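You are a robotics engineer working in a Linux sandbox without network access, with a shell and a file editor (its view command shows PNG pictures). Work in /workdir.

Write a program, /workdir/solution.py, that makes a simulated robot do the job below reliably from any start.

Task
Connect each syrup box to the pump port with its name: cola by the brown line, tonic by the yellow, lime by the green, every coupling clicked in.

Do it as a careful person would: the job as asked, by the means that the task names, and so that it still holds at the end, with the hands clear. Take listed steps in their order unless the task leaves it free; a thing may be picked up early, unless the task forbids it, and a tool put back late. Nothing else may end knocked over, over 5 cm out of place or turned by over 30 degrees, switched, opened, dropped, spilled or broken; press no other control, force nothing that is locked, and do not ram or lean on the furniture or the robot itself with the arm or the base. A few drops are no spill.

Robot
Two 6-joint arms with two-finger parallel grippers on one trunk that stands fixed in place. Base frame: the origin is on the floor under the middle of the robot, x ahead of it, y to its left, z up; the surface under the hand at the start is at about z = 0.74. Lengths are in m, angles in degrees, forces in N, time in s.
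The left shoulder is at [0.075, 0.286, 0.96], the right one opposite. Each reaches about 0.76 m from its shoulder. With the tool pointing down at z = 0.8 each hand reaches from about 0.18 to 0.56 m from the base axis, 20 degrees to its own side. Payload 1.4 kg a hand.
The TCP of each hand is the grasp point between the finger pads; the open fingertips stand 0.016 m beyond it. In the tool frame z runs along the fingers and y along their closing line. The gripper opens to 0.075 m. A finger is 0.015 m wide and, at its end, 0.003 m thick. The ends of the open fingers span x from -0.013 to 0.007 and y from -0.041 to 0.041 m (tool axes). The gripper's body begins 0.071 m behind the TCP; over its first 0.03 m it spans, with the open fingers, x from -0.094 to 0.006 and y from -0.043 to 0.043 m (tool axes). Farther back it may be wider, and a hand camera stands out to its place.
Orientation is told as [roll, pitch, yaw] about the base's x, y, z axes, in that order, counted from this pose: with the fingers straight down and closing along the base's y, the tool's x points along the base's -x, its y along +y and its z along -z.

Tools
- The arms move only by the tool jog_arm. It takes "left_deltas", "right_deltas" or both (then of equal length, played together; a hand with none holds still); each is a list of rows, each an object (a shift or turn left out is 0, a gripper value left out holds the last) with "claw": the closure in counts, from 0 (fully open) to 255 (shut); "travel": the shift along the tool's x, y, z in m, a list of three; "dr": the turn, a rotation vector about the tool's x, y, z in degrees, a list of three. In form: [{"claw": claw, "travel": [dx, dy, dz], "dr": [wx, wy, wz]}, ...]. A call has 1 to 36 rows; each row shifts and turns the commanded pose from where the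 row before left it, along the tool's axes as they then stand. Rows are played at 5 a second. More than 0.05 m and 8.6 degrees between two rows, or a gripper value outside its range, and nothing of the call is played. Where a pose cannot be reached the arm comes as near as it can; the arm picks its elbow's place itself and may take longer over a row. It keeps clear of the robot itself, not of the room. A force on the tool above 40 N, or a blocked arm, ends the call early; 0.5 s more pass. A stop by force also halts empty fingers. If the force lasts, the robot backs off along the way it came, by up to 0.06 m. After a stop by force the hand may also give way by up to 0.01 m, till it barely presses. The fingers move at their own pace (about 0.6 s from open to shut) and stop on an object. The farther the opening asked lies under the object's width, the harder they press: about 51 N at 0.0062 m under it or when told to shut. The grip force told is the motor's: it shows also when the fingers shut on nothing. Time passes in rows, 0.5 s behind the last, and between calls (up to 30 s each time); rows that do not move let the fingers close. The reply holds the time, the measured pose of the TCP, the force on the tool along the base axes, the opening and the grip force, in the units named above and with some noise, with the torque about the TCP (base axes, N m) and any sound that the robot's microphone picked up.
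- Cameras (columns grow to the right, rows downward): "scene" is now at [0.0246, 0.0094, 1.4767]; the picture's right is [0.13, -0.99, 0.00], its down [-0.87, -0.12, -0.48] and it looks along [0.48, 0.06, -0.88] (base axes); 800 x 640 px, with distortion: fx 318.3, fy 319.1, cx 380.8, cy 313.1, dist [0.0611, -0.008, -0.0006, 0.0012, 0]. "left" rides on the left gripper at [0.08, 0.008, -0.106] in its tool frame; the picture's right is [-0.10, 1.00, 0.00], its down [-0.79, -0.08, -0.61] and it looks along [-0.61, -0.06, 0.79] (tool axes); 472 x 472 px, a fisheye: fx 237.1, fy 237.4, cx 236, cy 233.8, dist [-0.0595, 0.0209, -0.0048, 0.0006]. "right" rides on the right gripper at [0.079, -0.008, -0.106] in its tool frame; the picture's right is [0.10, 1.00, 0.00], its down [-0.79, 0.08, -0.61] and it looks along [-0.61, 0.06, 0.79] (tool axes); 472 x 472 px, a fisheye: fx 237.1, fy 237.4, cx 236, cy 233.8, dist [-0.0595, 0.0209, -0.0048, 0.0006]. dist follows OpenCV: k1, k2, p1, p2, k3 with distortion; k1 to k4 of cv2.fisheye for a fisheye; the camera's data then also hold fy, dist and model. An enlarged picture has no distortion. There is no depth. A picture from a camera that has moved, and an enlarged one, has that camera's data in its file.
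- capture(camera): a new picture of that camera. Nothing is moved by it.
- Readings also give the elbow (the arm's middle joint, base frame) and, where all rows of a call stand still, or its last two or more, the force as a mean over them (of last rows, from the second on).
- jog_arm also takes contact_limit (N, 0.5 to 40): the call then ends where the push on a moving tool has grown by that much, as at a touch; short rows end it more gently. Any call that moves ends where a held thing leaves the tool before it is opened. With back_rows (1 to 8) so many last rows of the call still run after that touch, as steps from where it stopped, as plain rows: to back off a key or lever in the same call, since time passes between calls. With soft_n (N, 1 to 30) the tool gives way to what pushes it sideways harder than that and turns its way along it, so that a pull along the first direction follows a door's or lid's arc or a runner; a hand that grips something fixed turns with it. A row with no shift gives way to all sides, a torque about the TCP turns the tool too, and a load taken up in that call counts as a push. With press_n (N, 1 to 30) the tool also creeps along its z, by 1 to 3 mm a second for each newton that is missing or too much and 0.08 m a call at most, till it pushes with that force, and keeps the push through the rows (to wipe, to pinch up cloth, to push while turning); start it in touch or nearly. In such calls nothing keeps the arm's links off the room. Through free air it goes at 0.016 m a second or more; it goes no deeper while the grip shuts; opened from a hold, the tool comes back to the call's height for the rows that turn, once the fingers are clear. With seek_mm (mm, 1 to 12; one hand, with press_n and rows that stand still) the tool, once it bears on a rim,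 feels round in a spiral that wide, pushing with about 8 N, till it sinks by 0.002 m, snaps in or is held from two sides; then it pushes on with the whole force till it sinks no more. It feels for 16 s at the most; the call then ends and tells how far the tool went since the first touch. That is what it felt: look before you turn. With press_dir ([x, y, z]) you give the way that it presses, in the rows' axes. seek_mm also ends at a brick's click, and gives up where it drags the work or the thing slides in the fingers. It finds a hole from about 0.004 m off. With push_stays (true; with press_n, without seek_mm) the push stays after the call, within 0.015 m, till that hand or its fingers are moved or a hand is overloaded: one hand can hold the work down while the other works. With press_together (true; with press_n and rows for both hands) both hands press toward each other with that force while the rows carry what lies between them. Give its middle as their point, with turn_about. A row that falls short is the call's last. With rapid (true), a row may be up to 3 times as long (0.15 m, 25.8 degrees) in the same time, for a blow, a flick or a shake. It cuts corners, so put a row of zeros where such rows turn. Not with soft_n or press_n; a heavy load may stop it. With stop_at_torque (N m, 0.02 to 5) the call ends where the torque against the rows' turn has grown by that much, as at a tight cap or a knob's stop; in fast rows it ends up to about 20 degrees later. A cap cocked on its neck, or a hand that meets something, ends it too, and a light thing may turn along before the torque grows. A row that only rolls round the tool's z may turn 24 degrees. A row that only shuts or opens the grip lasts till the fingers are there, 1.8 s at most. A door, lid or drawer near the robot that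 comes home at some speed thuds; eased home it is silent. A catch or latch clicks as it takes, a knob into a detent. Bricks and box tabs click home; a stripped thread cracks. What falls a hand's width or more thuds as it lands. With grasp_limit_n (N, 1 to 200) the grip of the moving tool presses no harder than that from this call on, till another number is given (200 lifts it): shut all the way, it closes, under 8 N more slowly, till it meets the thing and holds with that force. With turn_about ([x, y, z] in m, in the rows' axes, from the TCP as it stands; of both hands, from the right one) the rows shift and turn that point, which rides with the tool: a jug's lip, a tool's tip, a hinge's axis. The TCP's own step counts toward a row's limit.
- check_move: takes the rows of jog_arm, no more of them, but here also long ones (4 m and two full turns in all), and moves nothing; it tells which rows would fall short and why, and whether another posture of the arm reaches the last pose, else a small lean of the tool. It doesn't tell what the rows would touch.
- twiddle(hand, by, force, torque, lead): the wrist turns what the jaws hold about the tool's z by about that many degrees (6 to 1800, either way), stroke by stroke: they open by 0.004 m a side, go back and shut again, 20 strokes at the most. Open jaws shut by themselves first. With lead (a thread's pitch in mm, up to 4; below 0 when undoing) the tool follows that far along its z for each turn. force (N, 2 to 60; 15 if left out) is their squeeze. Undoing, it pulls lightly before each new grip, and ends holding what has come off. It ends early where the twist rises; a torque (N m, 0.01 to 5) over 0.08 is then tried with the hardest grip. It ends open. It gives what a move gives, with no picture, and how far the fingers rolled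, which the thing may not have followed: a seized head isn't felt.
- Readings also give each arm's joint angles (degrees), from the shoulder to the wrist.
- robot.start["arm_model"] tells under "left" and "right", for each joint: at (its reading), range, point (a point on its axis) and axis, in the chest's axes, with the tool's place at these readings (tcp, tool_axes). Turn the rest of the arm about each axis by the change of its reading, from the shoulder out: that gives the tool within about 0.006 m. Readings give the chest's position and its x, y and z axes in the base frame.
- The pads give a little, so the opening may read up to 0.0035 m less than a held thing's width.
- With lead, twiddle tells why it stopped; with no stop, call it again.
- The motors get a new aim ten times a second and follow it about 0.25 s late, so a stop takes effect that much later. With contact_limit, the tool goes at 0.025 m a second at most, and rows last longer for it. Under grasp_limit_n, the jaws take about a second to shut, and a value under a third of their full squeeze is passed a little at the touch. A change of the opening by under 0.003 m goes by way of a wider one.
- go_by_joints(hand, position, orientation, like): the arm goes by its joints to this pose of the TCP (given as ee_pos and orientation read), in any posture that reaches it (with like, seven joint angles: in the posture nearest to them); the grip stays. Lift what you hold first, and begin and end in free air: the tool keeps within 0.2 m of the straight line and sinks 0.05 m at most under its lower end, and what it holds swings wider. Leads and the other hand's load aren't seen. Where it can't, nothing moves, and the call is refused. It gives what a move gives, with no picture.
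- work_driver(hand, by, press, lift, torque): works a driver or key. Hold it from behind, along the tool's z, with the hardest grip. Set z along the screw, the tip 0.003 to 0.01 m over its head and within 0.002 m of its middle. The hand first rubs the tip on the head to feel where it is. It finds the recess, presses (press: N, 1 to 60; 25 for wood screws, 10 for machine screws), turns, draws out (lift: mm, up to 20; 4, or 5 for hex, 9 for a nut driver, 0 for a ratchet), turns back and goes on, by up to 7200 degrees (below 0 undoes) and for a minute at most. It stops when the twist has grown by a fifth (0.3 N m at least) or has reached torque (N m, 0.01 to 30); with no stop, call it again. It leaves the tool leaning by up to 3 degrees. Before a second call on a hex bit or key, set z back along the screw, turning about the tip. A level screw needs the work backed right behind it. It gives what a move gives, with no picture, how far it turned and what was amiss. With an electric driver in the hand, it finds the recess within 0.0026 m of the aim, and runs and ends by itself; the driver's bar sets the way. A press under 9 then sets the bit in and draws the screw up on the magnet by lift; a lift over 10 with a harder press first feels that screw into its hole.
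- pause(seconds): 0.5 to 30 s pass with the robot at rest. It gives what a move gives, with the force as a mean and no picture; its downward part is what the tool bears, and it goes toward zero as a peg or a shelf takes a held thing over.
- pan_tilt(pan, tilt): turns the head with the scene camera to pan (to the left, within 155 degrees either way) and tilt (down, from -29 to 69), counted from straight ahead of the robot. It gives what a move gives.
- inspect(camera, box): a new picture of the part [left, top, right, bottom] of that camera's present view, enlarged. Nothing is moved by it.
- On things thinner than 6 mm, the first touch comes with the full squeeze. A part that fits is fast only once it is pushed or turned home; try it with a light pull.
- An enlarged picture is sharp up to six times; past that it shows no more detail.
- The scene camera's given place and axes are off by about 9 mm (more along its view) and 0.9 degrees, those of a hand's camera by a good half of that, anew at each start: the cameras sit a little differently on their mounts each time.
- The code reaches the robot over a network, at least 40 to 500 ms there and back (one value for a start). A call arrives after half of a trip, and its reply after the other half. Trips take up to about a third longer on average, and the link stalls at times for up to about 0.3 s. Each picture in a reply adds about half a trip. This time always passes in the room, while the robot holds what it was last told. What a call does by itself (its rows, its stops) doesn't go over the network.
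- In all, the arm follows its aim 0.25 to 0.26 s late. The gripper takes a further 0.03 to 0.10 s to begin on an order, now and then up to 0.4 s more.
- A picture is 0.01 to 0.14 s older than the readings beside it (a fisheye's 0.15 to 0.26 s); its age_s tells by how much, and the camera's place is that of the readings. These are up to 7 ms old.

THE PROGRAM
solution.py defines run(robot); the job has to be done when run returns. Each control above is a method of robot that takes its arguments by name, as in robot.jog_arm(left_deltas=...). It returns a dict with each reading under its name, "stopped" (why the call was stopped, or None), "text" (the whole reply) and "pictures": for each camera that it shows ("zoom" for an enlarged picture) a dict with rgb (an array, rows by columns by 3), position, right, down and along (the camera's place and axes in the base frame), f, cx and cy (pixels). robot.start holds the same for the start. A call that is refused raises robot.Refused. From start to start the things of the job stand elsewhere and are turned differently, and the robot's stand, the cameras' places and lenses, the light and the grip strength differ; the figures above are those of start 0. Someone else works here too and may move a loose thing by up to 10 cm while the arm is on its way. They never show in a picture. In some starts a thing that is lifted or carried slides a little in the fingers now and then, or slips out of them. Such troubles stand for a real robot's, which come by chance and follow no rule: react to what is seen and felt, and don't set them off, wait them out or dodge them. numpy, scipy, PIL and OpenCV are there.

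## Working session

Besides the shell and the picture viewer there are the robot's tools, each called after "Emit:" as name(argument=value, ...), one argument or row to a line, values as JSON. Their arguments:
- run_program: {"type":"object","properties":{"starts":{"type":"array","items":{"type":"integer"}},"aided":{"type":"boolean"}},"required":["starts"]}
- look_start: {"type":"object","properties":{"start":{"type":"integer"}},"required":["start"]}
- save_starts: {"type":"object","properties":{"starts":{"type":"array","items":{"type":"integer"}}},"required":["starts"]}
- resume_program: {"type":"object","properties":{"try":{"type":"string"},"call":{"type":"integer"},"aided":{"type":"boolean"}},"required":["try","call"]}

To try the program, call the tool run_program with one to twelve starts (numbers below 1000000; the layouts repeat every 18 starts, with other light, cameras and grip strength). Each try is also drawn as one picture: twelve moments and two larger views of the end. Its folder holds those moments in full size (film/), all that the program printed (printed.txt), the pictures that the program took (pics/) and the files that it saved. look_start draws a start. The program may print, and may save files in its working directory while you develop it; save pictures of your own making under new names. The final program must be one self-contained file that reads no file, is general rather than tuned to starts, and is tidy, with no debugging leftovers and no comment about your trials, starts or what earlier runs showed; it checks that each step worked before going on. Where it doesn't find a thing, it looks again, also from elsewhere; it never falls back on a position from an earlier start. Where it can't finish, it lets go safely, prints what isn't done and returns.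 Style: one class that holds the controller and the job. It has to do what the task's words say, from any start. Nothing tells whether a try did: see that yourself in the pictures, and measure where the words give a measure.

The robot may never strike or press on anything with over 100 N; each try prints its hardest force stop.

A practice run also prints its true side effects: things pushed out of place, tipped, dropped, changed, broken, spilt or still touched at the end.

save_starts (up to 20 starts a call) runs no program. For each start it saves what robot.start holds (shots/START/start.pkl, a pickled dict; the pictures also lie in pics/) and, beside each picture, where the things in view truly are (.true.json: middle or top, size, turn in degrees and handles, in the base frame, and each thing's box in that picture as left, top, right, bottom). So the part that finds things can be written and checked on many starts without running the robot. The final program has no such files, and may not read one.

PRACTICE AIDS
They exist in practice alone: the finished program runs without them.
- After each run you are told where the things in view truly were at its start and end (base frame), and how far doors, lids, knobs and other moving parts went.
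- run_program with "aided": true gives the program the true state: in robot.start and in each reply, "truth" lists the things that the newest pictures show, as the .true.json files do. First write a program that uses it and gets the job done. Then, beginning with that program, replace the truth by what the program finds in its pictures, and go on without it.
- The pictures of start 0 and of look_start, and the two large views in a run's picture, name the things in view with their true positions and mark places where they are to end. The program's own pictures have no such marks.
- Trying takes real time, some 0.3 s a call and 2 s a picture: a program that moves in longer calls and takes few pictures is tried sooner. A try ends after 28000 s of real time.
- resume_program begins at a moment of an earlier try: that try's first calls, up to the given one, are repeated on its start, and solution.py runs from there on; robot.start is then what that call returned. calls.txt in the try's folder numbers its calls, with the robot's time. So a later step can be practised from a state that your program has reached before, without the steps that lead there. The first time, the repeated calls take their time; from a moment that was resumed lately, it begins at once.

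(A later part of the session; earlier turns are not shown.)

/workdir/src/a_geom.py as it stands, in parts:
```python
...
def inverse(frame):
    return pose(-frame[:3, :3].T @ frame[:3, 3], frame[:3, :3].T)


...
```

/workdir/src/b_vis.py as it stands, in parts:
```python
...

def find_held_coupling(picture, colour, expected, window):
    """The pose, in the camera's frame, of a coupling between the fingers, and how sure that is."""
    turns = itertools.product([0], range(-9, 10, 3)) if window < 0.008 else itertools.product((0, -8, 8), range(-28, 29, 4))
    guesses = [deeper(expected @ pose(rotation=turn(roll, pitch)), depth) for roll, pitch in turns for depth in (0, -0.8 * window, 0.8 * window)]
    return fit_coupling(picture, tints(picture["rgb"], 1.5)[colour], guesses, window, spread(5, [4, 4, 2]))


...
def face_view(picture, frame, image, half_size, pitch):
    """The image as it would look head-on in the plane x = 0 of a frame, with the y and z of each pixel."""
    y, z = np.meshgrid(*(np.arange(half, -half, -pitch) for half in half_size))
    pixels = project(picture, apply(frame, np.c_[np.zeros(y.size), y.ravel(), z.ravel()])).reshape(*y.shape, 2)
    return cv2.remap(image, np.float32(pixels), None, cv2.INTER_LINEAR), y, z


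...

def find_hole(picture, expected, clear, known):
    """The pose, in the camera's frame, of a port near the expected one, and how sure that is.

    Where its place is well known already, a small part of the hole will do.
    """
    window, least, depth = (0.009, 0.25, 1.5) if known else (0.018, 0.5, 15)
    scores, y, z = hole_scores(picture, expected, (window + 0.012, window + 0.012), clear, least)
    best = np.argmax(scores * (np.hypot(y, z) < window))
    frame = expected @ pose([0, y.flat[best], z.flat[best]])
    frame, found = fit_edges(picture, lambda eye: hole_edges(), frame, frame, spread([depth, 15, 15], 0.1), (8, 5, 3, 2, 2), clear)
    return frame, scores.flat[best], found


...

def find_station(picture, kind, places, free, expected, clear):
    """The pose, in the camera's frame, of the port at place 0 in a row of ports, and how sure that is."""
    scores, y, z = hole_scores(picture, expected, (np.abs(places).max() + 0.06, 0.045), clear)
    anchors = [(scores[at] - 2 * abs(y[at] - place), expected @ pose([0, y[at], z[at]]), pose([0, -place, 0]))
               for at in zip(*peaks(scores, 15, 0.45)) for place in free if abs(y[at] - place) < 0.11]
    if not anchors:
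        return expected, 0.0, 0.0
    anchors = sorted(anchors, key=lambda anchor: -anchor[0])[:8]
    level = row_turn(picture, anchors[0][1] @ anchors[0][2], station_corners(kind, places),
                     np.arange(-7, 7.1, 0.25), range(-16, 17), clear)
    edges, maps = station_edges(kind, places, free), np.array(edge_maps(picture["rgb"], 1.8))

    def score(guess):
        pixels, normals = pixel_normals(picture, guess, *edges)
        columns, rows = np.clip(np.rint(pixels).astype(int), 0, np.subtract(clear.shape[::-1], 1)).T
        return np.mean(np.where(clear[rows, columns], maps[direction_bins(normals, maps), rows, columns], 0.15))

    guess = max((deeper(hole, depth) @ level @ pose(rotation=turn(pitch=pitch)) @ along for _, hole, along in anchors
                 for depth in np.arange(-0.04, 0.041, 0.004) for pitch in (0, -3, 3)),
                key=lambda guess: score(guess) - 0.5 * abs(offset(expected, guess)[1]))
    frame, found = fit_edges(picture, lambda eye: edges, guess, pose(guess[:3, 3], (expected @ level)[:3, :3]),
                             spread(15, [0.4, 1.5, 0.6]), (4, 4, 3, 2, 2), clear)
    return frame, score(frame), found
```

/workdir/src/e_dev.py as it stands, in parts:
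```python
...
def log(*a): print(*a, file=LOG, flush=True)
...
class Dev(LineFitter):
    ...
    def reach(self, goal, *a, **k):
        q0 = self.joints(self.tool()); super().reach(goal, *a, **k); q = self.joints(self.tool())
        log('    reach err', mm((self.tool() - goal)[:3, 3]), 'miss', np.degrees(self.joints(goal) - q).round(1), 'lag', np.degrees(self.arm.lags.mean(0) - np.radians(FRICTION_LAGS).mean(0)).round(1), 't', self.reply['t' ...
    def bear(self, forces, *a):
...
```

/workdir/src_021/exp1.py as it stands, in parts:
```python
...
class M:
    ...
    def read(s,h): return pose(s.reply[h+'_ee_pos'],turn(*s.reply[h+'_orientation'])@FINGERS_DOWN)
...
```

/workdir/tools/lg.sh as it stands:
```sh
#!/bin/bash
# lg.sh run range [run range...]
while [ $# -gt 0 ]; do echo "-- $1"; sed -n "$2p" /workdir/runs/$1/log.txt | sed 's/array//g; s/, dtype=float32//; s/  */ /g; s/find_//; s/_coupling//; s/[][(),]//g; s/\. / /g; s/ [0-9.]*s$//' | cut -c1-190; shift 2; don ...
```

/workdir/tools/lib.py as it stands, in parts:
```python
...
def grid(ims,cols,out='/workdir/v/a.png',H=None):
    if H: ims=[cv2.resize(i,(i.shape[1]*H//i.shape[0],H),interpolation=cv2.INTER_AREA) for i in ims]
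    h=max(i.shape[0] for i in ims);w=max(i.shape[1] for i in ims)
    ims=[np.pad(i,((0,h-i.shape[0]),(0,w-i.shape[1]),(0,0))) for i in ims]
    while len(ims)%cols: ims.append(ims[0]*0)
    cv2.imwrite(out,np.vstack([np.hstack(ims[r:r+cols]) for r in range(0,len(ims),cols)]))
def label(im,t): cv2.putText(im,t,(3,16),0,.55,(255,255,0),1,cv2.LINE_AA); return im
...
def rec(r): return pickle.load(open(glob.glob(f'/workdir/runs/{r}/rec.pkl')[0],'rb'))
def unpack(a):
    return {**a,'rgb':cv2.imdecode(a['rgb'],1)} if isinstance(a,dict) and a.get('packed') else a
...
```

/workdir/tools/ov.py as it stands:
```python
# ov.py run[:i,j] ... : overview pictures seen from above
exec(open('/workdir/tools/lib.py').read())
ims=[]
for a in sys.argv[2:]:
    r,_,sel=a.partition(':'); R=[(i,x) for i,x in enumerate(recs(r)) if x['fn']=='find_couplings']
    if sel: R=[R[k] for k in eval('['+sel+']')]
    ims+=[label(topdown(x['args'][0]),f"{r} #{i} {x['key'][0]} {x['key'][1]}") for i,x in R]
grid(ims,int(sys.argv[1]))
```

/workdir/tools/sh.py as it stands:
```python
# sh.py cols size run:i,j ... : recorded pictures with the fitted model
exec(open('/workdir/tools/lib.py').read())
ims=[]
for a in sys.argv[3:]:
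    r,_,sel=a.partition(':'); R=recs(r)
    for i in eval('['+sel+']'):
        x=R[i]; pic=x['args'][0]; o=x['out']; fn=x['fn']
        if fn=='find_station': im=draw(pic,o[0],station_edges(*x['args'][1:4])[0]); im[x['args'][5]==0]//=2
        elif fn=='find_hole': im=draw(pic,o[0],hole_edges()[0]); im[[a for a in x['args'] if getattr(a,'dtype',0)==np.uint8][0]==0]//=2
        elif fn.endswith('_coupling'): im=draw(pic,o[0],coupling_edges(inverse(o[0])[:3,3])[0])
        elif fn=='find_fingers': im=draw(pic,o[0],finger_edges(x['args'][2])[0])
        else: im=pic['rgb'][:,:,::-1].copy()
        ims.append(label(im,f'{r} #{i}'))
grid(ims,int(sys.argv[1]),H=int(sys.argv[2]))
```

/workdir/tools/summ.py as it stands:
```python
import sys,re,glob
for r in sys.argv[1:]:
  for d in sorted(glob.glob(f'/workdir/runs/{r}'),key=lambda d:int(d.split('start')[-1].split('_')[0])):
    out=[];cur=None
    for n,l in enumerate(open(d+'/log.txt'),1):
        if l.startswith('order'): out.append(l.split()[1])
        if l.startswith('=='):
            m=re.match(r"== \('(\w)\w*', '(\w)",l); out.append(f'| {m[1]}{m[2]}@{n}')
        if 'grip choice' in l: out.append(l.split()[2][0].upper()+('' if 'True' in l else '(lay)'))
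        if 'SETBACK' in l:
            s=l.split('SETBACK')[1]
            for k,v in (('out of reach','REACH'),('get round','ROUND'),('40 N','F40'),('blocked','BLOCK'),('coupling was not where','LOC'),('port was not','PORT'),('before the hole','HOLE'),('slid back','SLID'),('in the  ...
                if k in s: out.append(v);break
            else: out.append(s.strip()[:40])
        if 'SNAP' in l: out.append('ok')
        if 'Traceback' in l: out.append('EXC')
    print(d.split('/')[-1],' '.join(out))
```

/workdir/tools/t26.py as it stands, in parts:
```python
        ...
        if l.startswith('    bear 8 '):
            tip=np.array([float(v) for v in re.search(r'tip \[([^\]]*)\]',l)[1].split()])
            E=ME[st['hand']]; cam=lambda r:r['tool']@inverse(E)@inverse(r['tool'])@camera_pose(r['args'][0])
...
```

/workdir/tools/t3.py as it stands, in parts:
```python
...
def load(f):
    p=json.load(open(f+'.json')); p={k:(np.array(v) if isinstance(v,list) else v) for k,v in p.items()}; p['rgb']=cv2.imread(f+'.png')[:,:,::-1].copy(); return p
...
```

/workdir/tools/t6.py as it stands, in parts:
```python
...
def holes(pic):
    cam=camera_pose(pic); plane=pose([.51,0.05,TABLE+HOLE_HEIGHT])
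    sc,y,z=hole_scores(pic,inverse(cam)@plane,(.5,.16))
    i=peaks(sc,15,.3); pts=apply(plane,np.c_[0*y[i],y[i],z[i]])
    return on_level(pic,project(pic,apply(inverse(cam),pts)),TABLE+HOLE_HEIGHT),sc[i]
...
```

```bash
cd /workdir; python3 tools/summ.py '023_*'; cat > tools/lu.py <<'E'
# lu.py run a b : compact line-up trace
import sys,re
for r,a,b in zip(*[iter(sys.argv[1:])]*3):
    print('--',r)
    L=open(f'/workdir/runs/{r}/log.txt').read().split('\n')[int(a)-1:int(b)]; cur=''
    n=lambda s:' '.join(s.replace(',',' ').split())
    for l in L:
        if 'reach err' in l: cur+='err '+n(re.search(r'err \[([^\]]*)',l)[1])+' '
        elif 'find_hole' in l: m=re.findall(r'\[([^\]]*)\]',l); cur+='| '+l.split()[0]+(' k ' if 'True' in l else ' f ')+n(m[0])+' ('+n(m[1])+') '
        elif 'find_station' in l: m=re.findall(r'\[([^\]]*)\]',l); print(cur+'| '+l.split()[0]+' ST '+n(m[0])+' ('+n(m[1])+')'); cur=''
        elif 'find_held' in l: m=re.findall(r'\[([^\]]*)\]',l); cur+='| held '+n(m[0])+' '
        elif 'corner' in l: m=re.findall(r'\[([^\]]*)\]',l); print(cur+'| nose '+n(m[1]),l.split()[-1][0]); cur=''
        elif 'bear' in l: print(cur,l.split()[0],l.split()[1],n(re.search(r'tip \[([^\]]*)',l)[1])); cur=''
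        elif 'lying' in l: cur=''
        elif l.startswith(('==','  SET','  SNAP','  grip')): print(l[:100])
E
python3 tools/lu.py 023_start181 1 130
```

```text
023_start181 | pC@3 R HOLE | pC@71 R ok | pL@128 R ok | bL@189 L(lay) | bL@206 L ok | bT@243 L ok | pT@280 R ok | bC@341 L ok
023_start189 | pC@3 L ok | pL@49 R ok | bL@111 L(lay) | bL@131 L SQUARE | bL@146 L HOLE | bL@218 L HOLE | bL@289 L ok | bT@346 L ok | pT@386 R ok | bC@423 UNSEEN | bC@431 UNSEEN | bC@439 UNSEEN | bC@447 UNSEEN | bC@455 UNSEEN | bC@463 UNSEEN | bC@471 UNSEEN | bC@481 UNSEEN | bC@489 UNSEEN | bC@497 EXC
023_start191 | pC@3 R ok | pL@61 R ok | bL@130 L(lay) | bL@151 L SQUARE | bL@168 L ok | bT@217 L HOLE | bT@286 L HOLE | bT@353 L HOLE | bT@422 L HOLE | bT@491 L ok | pT@533 R ok | bC@580 L ok
023_start197 | pC@3 R HOLE | pC@71 R ok | pL@112 R ok | bL@152 L F40 | bL@166 L HOLE | bL@238 L ROUND | bL@256 L ROUND | bL@274 L HOLE | bL@341 L HOLE | bL@408 L ok | bT@453 L HOLE | bT@520 L HOLE | bT@587 L HOLE | bT@654 L ok | pT@699 R HOLE | pT@768 R ok | bC@813 L HOLE | bC@882 L HOLE | bC@949 EXC
-- 023_start181
== ('pump', 'COLA') t 6.2
  grip choice right rpy [  0. -30.  16.] w 0.040 at -11 True room 30 clutter 0.05 margin 12 2.8s
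  grip 0.0166 58.2
err 1.2 0.4 1.3 | #10 ST 4.7 4.4 4.1 1.6 2.4 0.3 (0.74 0.94)
err -2. -4. -7. | held -0. 1.6 1.4 1.6 -0.3 -0.4 | #12 f 7. -1.2 0.4 (0.75 1.) | nose -36.5 -2.2 -6.3 T
err -1.1 0.1 0.5 | held -0.8 -1.4 -0.2 -0.5 0.2 -0.1 | #14 k -0. -1.4 -1.9 (0.71 1.) | nose -17. 0.2 2. T
err 1.1 1. 2.6 | held -0.4 0. -0.3 -0. 0.1 0.1 | #16 k -0. 0.7 7.5 (0.39 0.39) | nose -6.4 1.3 2.5 F
err -1.2 0.6 -1.1 | held -0.1 -0.3 0.3 -0.3 -0.1 -0. | #18 k -0.9 2.9 1.1 (0.67 0.98) | nose -18.4 -2.7 -1.9 T
err -0.7 0.3 -0.3 | held 0.2 0.3 -0.3 0.3 0.1 0.3 | #20 k -0. -4. -0.5 (0.43 0.43) | nose -7.6 0.9 -0.9 F
err 2.4 1.5 -0.5 | held -0.6 -0.5 -0.3 -0.2 -0. -0.1 | #22 k -0.1 -0.3 -0.1 (0.67 1.) | nose -16.2 1.4 -0.7 T
err -1.3 -0.6 0.5 | held 0.4 0.3 0.2 -0.1 0.1 0.1 | #24 k 0. -0.4 7.2 (0.34 0.34) | nose -7.9 -0.2 0.6 F
err 0.2 0.8 0.5 | held 0. -0.1 0.1 0.1 -0.1 0.1 | #26 k -0.1 0.2 0.1 (0.67 1.) | nose -17.8 0.7 0.5 T
err 0.4 -1.3 -1.5 | held 0.7 0.6 0.8 0. 0. 0.1 | #28 k -0. -3.9 -0.4 (0.38 0.38) | nose -5.7 -0.7 -0.6 F
err -0.2 0.9 1.6 | held -1.4 -1.3 -1.7 -0. 0.2 0. | #30 k -0.2 -0.4 -0.5 (0.69 1.) | nose -19.5 0.1 0.4 T
err -0.3 -0.3 1.1 | held 0.6 1.4 1.2 0.1 -0.1 0.3 | #32 k -0. -0.3 7.7 (0.39 0.34) | nose -6.8 1.3 2.3 F
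err 0.9 -1. -0.5 | held -0.7 -1.5 -2. -0.1 0.1 -0.2 | #34 k -0.9 0.1 0.1 (0.67 1.) | nose -16.9 -2.7 -2.6 T
  SETBACK the nose could not be brought before the hole t 81.3
== ('pump', 'COLA') t 97.8
  grip choice right rpy [ -0. -30.   8.] w 0.037 at -11 True room 35 clutter 0.05 margin 10 2.3s
  grip 0.0165 57.7
err -1.5 0.1 -0.6 | #42 ST 4.9 5.6 3.7 1.6 2.3 0.3 (0.74 0.93)
err -1.4 -2.1 -5.1 | held -0.4 1.7 2.4 0.5 -0.3 -0.5 | #44 f 7. -1.9 0.2 (0.77 1.) | nose -36.6 1. -3.2 T
err -1.4 1.7 0.8 | held -0.8 -1.7 -0.1 -0.6 0.1 -0.1 | #46 k -0. -1.5 -2.1 (0.75 1.) | nose -17.4 1.3 2.6 T
err 0.6 -0.2 1.1 | held 0. 0.6 0.2 0.1 -0.1 0.1 | #48 k -0. 3. 8.3 (0.33 0.2) | nose -6.4 0.7 1.3 F
err 0.3 0.7 -1. | held 0.5 -0.7 -0.7 -0.1 -0.2 -0.2 | #50 k -1. 2.9 1.4 (0.71 0.96) | nose -16.3 -3. -3.2 T
err -1.1 -0.3 0.2 | held -0.8 0.2 0.2 -0. 0.4 0.4 | #52 k 0. 0.3 7.1 (0.34 0.34) | nose -8.8 0.1 0.4 F
err 0.3 -1.9 -2.5 | held 0.1 -0.2 0.2 0.1 -0.2 -0.2 | #54 k -0.7 -0.2 0.6 (0.71 1.) | nose -16.6 -2.1 -2.9 T
err -1. 0.1 -1. | held 0. 0.4 0.5 0. 0.1 0.2 | #56 k -0. -2.9 -1.1 (0.58 1.) | nose -7.9 3.5 0.3 T
err -0.6 0.9 -0.2 | held 0.2 0. -0.3 0.2 -0. 0.1 | #58 k 0. -0.1 1.6 (0.75 1.) | nose -7.5 1. -2.3 T
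err -1.7 0.4 -0.3  bear 8 5.8 -0.9 1.
 bear 26 19. -0. -0.1
 bear 0 12.1 0.7 -0.2
 bear -3 9.4 3.7 0.
 bear -6 7.1 4.2 -0.7
 bear 0 11. 2.3 0.
  SNAP
== ('pump', 'LIME') t 176.3
```

```bash
cd /workdir && python3 tools/lu.py 023_start191 217 285 023_start197 453 520 023_start189 146 217| cut -c1-150; python3 tools/sh.py 4 380 023_start181:14,16,20,24
```

```text
-- 023_start191
== ('box', 'TONIC') t 290.0
  grip choice left rpy [  0. -30.  -8.] w 0.037 at -11 True room 99 clutter 0.02 margin 29 2.6s
  grip 0.0164 56.7
err 0.9 0.7 1.6 | #103 ST 0.7 -8.6 5.7 1.5 -1.3 -1.4 (0.59 0.79)
err -1.9 1.3 -0.5 | held 2.5 -0.7 0.7 0.3 -0.3 1.3 | #105 f 3.8 2. 0.4 (0.8 1.) | nose -31.3 -0.9 -0.6 T
err 2. 0.5 2. | held -1. 0.4 -0.5 0. 0.1 0. | #107 k 0.1 5.2 5.5 (0.35 0.31) | nose -13.8 0.9 1.8 F
err 0.5 -0. -1. | held -0. -0.2 0.3 -0.1 -0.1 0. | #109 f -2.5 -1.2 0.3 (0.8 1.) | nose -31. 1.1 -1.1 T
err -0.7 1.4 -0.3 | held 0.1 0.1 -0.1 0. 0. -0.1 | #111 k -0.3 1.6 -1.5 (0.72 1.) | nose -15.4 -0.2 1.1 T
err 0.9 0.1 0. | held -0. 0.4 0. -0. -0. -0.1 | #113 k 0. -0.5 1.1 (0.41 0.26) | nose -6.1 0.4 -0. F
err 0.1 0.8 -1.3 | held 0.4 -0.3 -0.2 -0. -0.1 0. | #115 k 0.4 -2. 2.7 (0.73 1.) | nose -17.9 2.6 -4.1 T
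err 0.2 0. 1.7 | held -0.3 0.1 0. 0.1 0.1 0. | #117 k -0. 3.4 3.8 (0.41 0.34) | nose -7. 0. 1.9 F
err -0.1 -0.7 -0.1 | held 0.3 -0.1 0.2 -0. -0.1 -0. | #119 k -0.2 0.2 -0.7 (0.76 1.) | nose -17.6 -0.8 0.7 T
err 0.1 0.1 -0.3 | held -0.3 -0.2 0.1 -0. 0. -0.1 | #121 k -0. 2. 5.6 (0.32 0.19) | nose -7.3 -0.1 -0.3 F
err -0.9 0.2 -0.8 | held 0.2 0.1 -0.2 0.1 -0.1 0. | #123 k -0.3 -0.3 -0.1 (0.77 1.) | nose -18.4 0.4 -0.9 T
err -1.1 0. -0.4 | held -0.1 -0.2 0.1 -0.1 0.1 -0.1 | #125 k -0. 3.1 -2. (0.41 0.58) | nose -8.2 -0.2 -0.4 F
err 0.7 -0.7 0.5 | held 0.1 0. -0.2 -0. -0.1 0. | #127 k -0.2 -0. 1.3 (0.75 1.) | nose -16.9 -0.6 -0.8 T
  SETBACK the nose could not be brought before the hole t 350.8
-- 023_start197
== ('box', 'TONIC') t 580.8
  grip choice left rpy [ -0. -30.   8.] w 0.037 at -11 True room 114 clutter 0.00 margin 14 2.5s
  grip 0.0167 54.9
err 0.2 -0.9 -0.1 | #216 ST -10.1 -6.3 2.5 0.5 -0.1 -1.1 (0.53 0.71)
err -0.8 -0.6 -1.2 | held 1.6 0. 1.1 0.3 0.3 0.7 | #218 f 8.4 2.3 0.4 (0.81 1.) | nose -35.6 -3. -0.8 T
err 2.1 -0.6 2.3 | held -0.3 -0.2 -0.2 0. 0.2 -0. | #220 k -0. 2.6 4.5 (0.39 0.31) | nose -13.1 -0.9 2.4 F
err 0.8 1.8 0.2 | held -0. 0.3 -0.1 0.1 -0.2 0. | #222 f -6.9 -0.7 -1.4 (0.8 1.) | nose -26.3 3.3 1.6 T
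err 0.5 -0.6 0.5 | held -0.3 -0.1 0. -0.1 0.2 -0.1 | #224 k -0. 1.2 -1.1 (0.75 1.) | nose -14.8 -2.1 1.6 T
err -0.2 -0.3 0.2 | held 0.3 -0. 0.2 -0.2 -0.1 -0.1 | #226 k -0. 0.8 0.8 (0.4 0.43) | nose -6.9 -0.3 0.6 F
err 0.6 -0. -0.7 | held 0.2 0.1 -0. -0. -0. 0. | #228 k 0.3 -2.1 2.5 (0.75 1.) | nose -17.5 2.2 -3.2 T
err 1.1 0.3 0.9 | held -0.2 -0.2 0.2 0.1 0. -0.1 | #230 k -0. 2.1 4.9 (0.41 0.31) | nose -6. 0.1 1.2 F
err 0.7 1.2 -0.1 | held 0.2 -0. 0. 0.1 -0.1 0.1 | #232 k -0.1 0.1 1. (0.75 1.) | nose -17.1 1.3 -1. T
err -0.6 1. -0.6 | held -0.1 0.1 -0.5 -0.2 0.1 -0.3 | #234 k -0. 4.4 3. (0.38 0.29) | nose -7.8 1. -1.2 F
err 0.5 0.4 0.1 | held -0. 0.1 0.2 -0.1 -0.1 -0. | #236 k -0.1 0.2 -0.4 (0.76 1.) | nose -17.4 0.5 0.9 T
err 0.5 0.7 -0.8 | held 0.3 -0.3 0.6 0.2 0. 0. | #238 k -0. 4.1 5.2 (0.36 0.37) | nose -6.3 0.3 -0.3 F
err -0.4 -0.2 1.3 | held -0.2 0.2 -0.8 0.2 -0.1 0.1 | #240 k -0.1 -0.3 -0.8 (0.77 1.) | nose -18.6 0.3 1.4 T
  SETBACK the nose could not be brought before the hole t 637.0
== ('box', 'TONIC') t 651.5
-- 023_start189
== ('box', 'LIME') t 279.4
  grip choice left rpy [  0. -30. -16.] w 0.040 at -11 True room 32 clutter 0.27 margin 44 2.6s
  grip 0.0167 49.8
err 10.3 -4.4 14.8 | #73 ST 7.8 -0.7 4.1 2.8 1.3 -4.1 (0.64 0.83)
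err 0.8 -1.3 -2.7 | held 1.1 -0.1 3.7 -0.8 -8.1 -0.7 | held 5.4 0.5 9.9 1. 20.3 -1. | #76 f -2.1 -15.8 4.3 (0.3 0.36) | nose -23.5 -1.2 -3.2 F
err 1.9 -0.6 5.5 | held 6.2 -1.5 -0.5 -2.2 0.4 -0.5 | #78 f 1. -1.2 -17.6 (0.23 0.18) | nose -26. -2. 5.3 F
err 1. 1. -3.2 | held 2.7 0.3 -2.6 -0.4 0.6 0.1 | #80 f 0.2 -1.2 16.5 (0.3 0.42) | nose -30.3 10.4 -6.2 F
err 3.3 -1. -0. | held 7.1 -0.1 0.7 1.8 -0. 0.1 | #82 f -0.5 15.2 8.1 (0.34 0.35) | nose -23.5 -9.8 1.6 F
err -1.8 1.1 -0.3 | held 4.1 -0.4 -0.4 -1.3 -0. -0.4 | #84 f 0.1 10. 14.1 (0.18 0.) | nose -31.7 0.4 -1.1 F
err -0.9 0.6 -1.4 | held -0.8 0.8 0.6 0.6 0.1 0.3 | #86 f 19.3 -4.5 17.1 (0.23 0.4) | nose -35.8 10.2 -1.1 F
err 3.1 -0.5 2.3 | held 1.3 -0.5 -0.7 -0. -0. 0. | #88 f -0.4 12.3 2.8 (0.35 0.27) | nose -29.6 -9.6 2.6 F
err -0.7 0.9 -1.9 | held -4.1 0.1 0.3 -0.4 -0.1 -0.1 | #90 f -0.3 11.3 14.2 (0.18 0.) | nose -38.8 0.8 -2.1 F
err -1.4 0.5 -1.7 | held 4.2 -0.3 0.6 0.2 -0. -0.1 | #92 f -8.5 -3.7 16.5 (0.23 0.37) | nose -31.2 8.8 -1.6 F
err 1.9 -1.4 2.5 | held -0.4 0.6 -0.5 -0.1 0. 0.3 | #94 f -0.8 12.5 3.2 (0.36 0.4) | nose -32.5 -9.5 3. F
err -0.4 -0.2 -1.1 | held -0.2 -0.5 0.1 -0.5 0.1 -0.3 | #96 f 0.1 9.5 12.8 (0.15 0.) | nose -34.6 -0.7 -1.4 F
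err -1.5 0.3 -0.3 | held 0.8 0.2 -0.1 0.1 -0.1 0.1 | #98 f 18.1 -5.7 17.3 (0.21 0.33) | nose -34.7 9.2 -0.8 F
  SETBACK the nose could not be brought before the hole t 366.3
```

View /workdir/v/a.png

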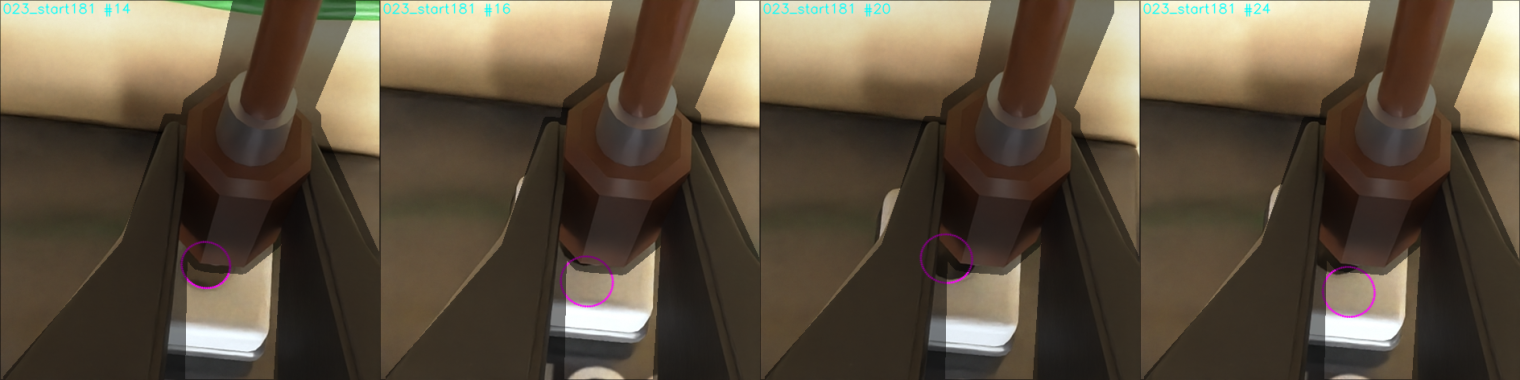

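```bash
cd /workdir && cat > tools/t30.py <<'E'
exec(open('/workdir/tools/lib.py').read())
data=[]
for d in sorted(glob.glob('/workdir/runs/023_*')):
    for i,x in enumerate(pickle.load(open(d+'/rec.pkl','rb'))):
        if x['fn']=='find_hole': data.append((d[-3:],i,x))
pickle.dump(data,open('/workdir/v/holes.pkl','wb')); print(len(data))
ims=[];seen=set()
for r,i,x in data:
    k=(r,x['key'])
    if k in seen or not(x['args'][3] and x['out'][1]>.65 and x['out'][2]>.9): continue
    seen.add(k); pic=unpack(x['args'][0]); f=x['out'][0]
    v,y,z=face_view(pic,f,pic['rgb'][:,:,::-1].copy(),(.02,.03),.0002); v=v[:200].copy()
    P=lambda p:(lambda e:(lambda t:(int((.02-t[1])/.0002),int((.03-t[2])/.0002)))(e+(np.array(p)-e)*(-e[0])/(p[0]-e[0])))(inverse(f)[:3,3])
    for a,b in (((0,.013,-.005),(0,.013,.013)),((0,-.013,-.005),(0,-.013,.013)),((0,-.013,.013),(0,.013,.013)),((.022,-.013,.013),(.022,.013,.013))):
        for t in np.linspace(0,1,9): cv2.circle(v,P(np.array(a)*t+np.array(b)*(1-t)),1,(255,0,255),-1)
    ims.append(label(v,f"{r} {x['key'][0][0]}{x['key'][1][0]}"))
grid(ims,8)
E
python3 tools/t30.py
```

```text
345
```

View /workdir/v/a.png

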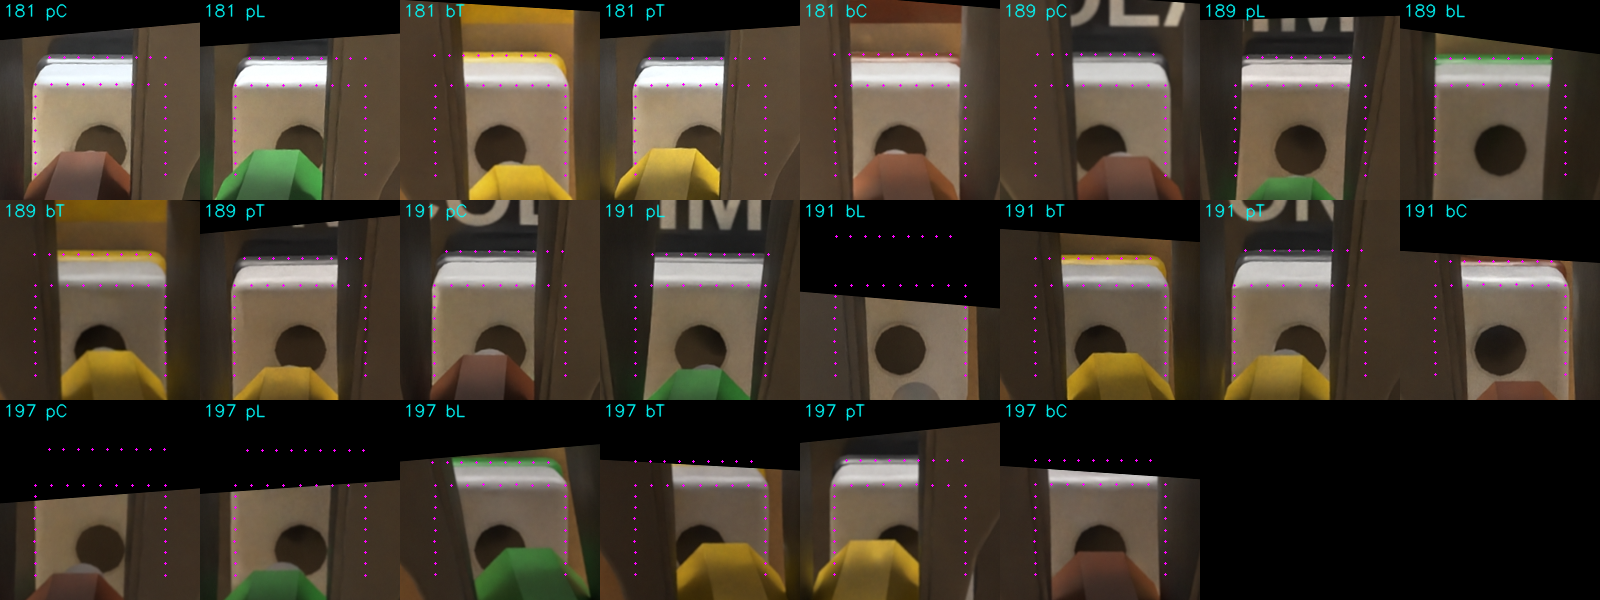

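```bash
cd /workdir && python3 tools/ov.py 4 023_start189:0,1,2,3,4,5,6,7,8,9 023_start191:2,3 && cp v/a.png v/b.png && python3 tools/sh.py 5 320 023_start189:71,73,74,75,78,104,106,108,109,110; tools/lg.sh 023_start189 111,165 | grep -v "reach err\|ports" | cut -c1-110
```

```text
-- 023_start189
== 'box' 'LIME' t 189.0
 #50 couplings 0.89 0.475 0.413 59 0.3 0.288 -0.503 -18 0.22 0.255 -0.464 138
 grip choice left rpy  0 -30 0 w 0.026 at -66 False room 11 clutter 0.02 margin 58
 #51 lying 0.04  15.9 2.9 -12.1 2.5 -0.9 -7  0.61 0.89
 #52 lying 0.008 -2.1 -1  2.5 0.7 0.4 -0  0.61 0.84
 #53 lying 0.008 -1.5 -3.6 1.5 0.8 0  0.1 0.59 0.85
 #54 lying 0.008  0.7 -2  0.3 0.1 0.2 -0.1 0.6  0.86
 #55 lying 0.008 -0.2 -0.1 -0.3 0.1 0.1 -0  0.62 0.85
 #56 lying 0.008 -0.4 -0.3 -0.4 -0.1 0.1 0  0.59 0.86
 grip 0.0047 49.8
 lay 0.404 0.341 0.74  45.13415645442546
== 'box' 'LIME' t 238.4
 #59 couplings 0.92 0.394 0.428 72 0.29 0.288 -0.503 -18 0.22 0.258 -0.464 132
 grip choice left rpy  0 -30 0 w 0.034 at -11 True room 39 clutter 0.26 margin 49
 #60 lying 0.04 11.3 5.9 -9  2.5 -1.3 -5.5 0.66 0.93
 #61 lying 0.008 -1  -2  0.5 1.1 0.4 0.2 0.66 0.84
 #62 lying 0.008 -1.6 -4.2 1  0.2 0.3 -0.4 0.54 0.86
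 #63 lying 0.008  0.6 -1.2 0.7 -0.6 -0  0.3 0.51 0.83
 grip 0.0195 49.7
 SETBACK the fingers did not hold the coupling squarely t 272.7
== 'box' 'LIME' t 279.4
 #66 couplings 0.88 0.403 0.428 66 0.3 0.286 -0.503 -18 0.23 0.315 0.202 114
 grip choice left rpy  0 -30 -16 w 0.040 at -11 True room 32 clutter 0.27 margin 44
 #67 lying 0.04 11.2 6.4 -8.9 2.3 -0.7 -3  0.66 0.85
 #68 lying 0.008 -0  -2.2 -1.3 1.2 -0.8 0.7 0.6  0.85
 #69 lying 0.008 -2.1 -3.9 1.8 0.3 0.6 -0.5 0.6  0.83
 #70 lying 0.008  0.6 -1.7 0.3 0.2 0  -0.1 0.61 0.75
 #71 lying 0.008 -0.1 0.3 0.3 -0.2 0.1 -0.1 0.63 0.76
 #72 lying 0.008  0.3 0.6 -0.4 0  0.1 0  0.62 0.8 
 grip 0.0167 49.8
 #73 station  7.8 -0.7 4.1 2.8 1.3 -4.1 0.64 0.83
```

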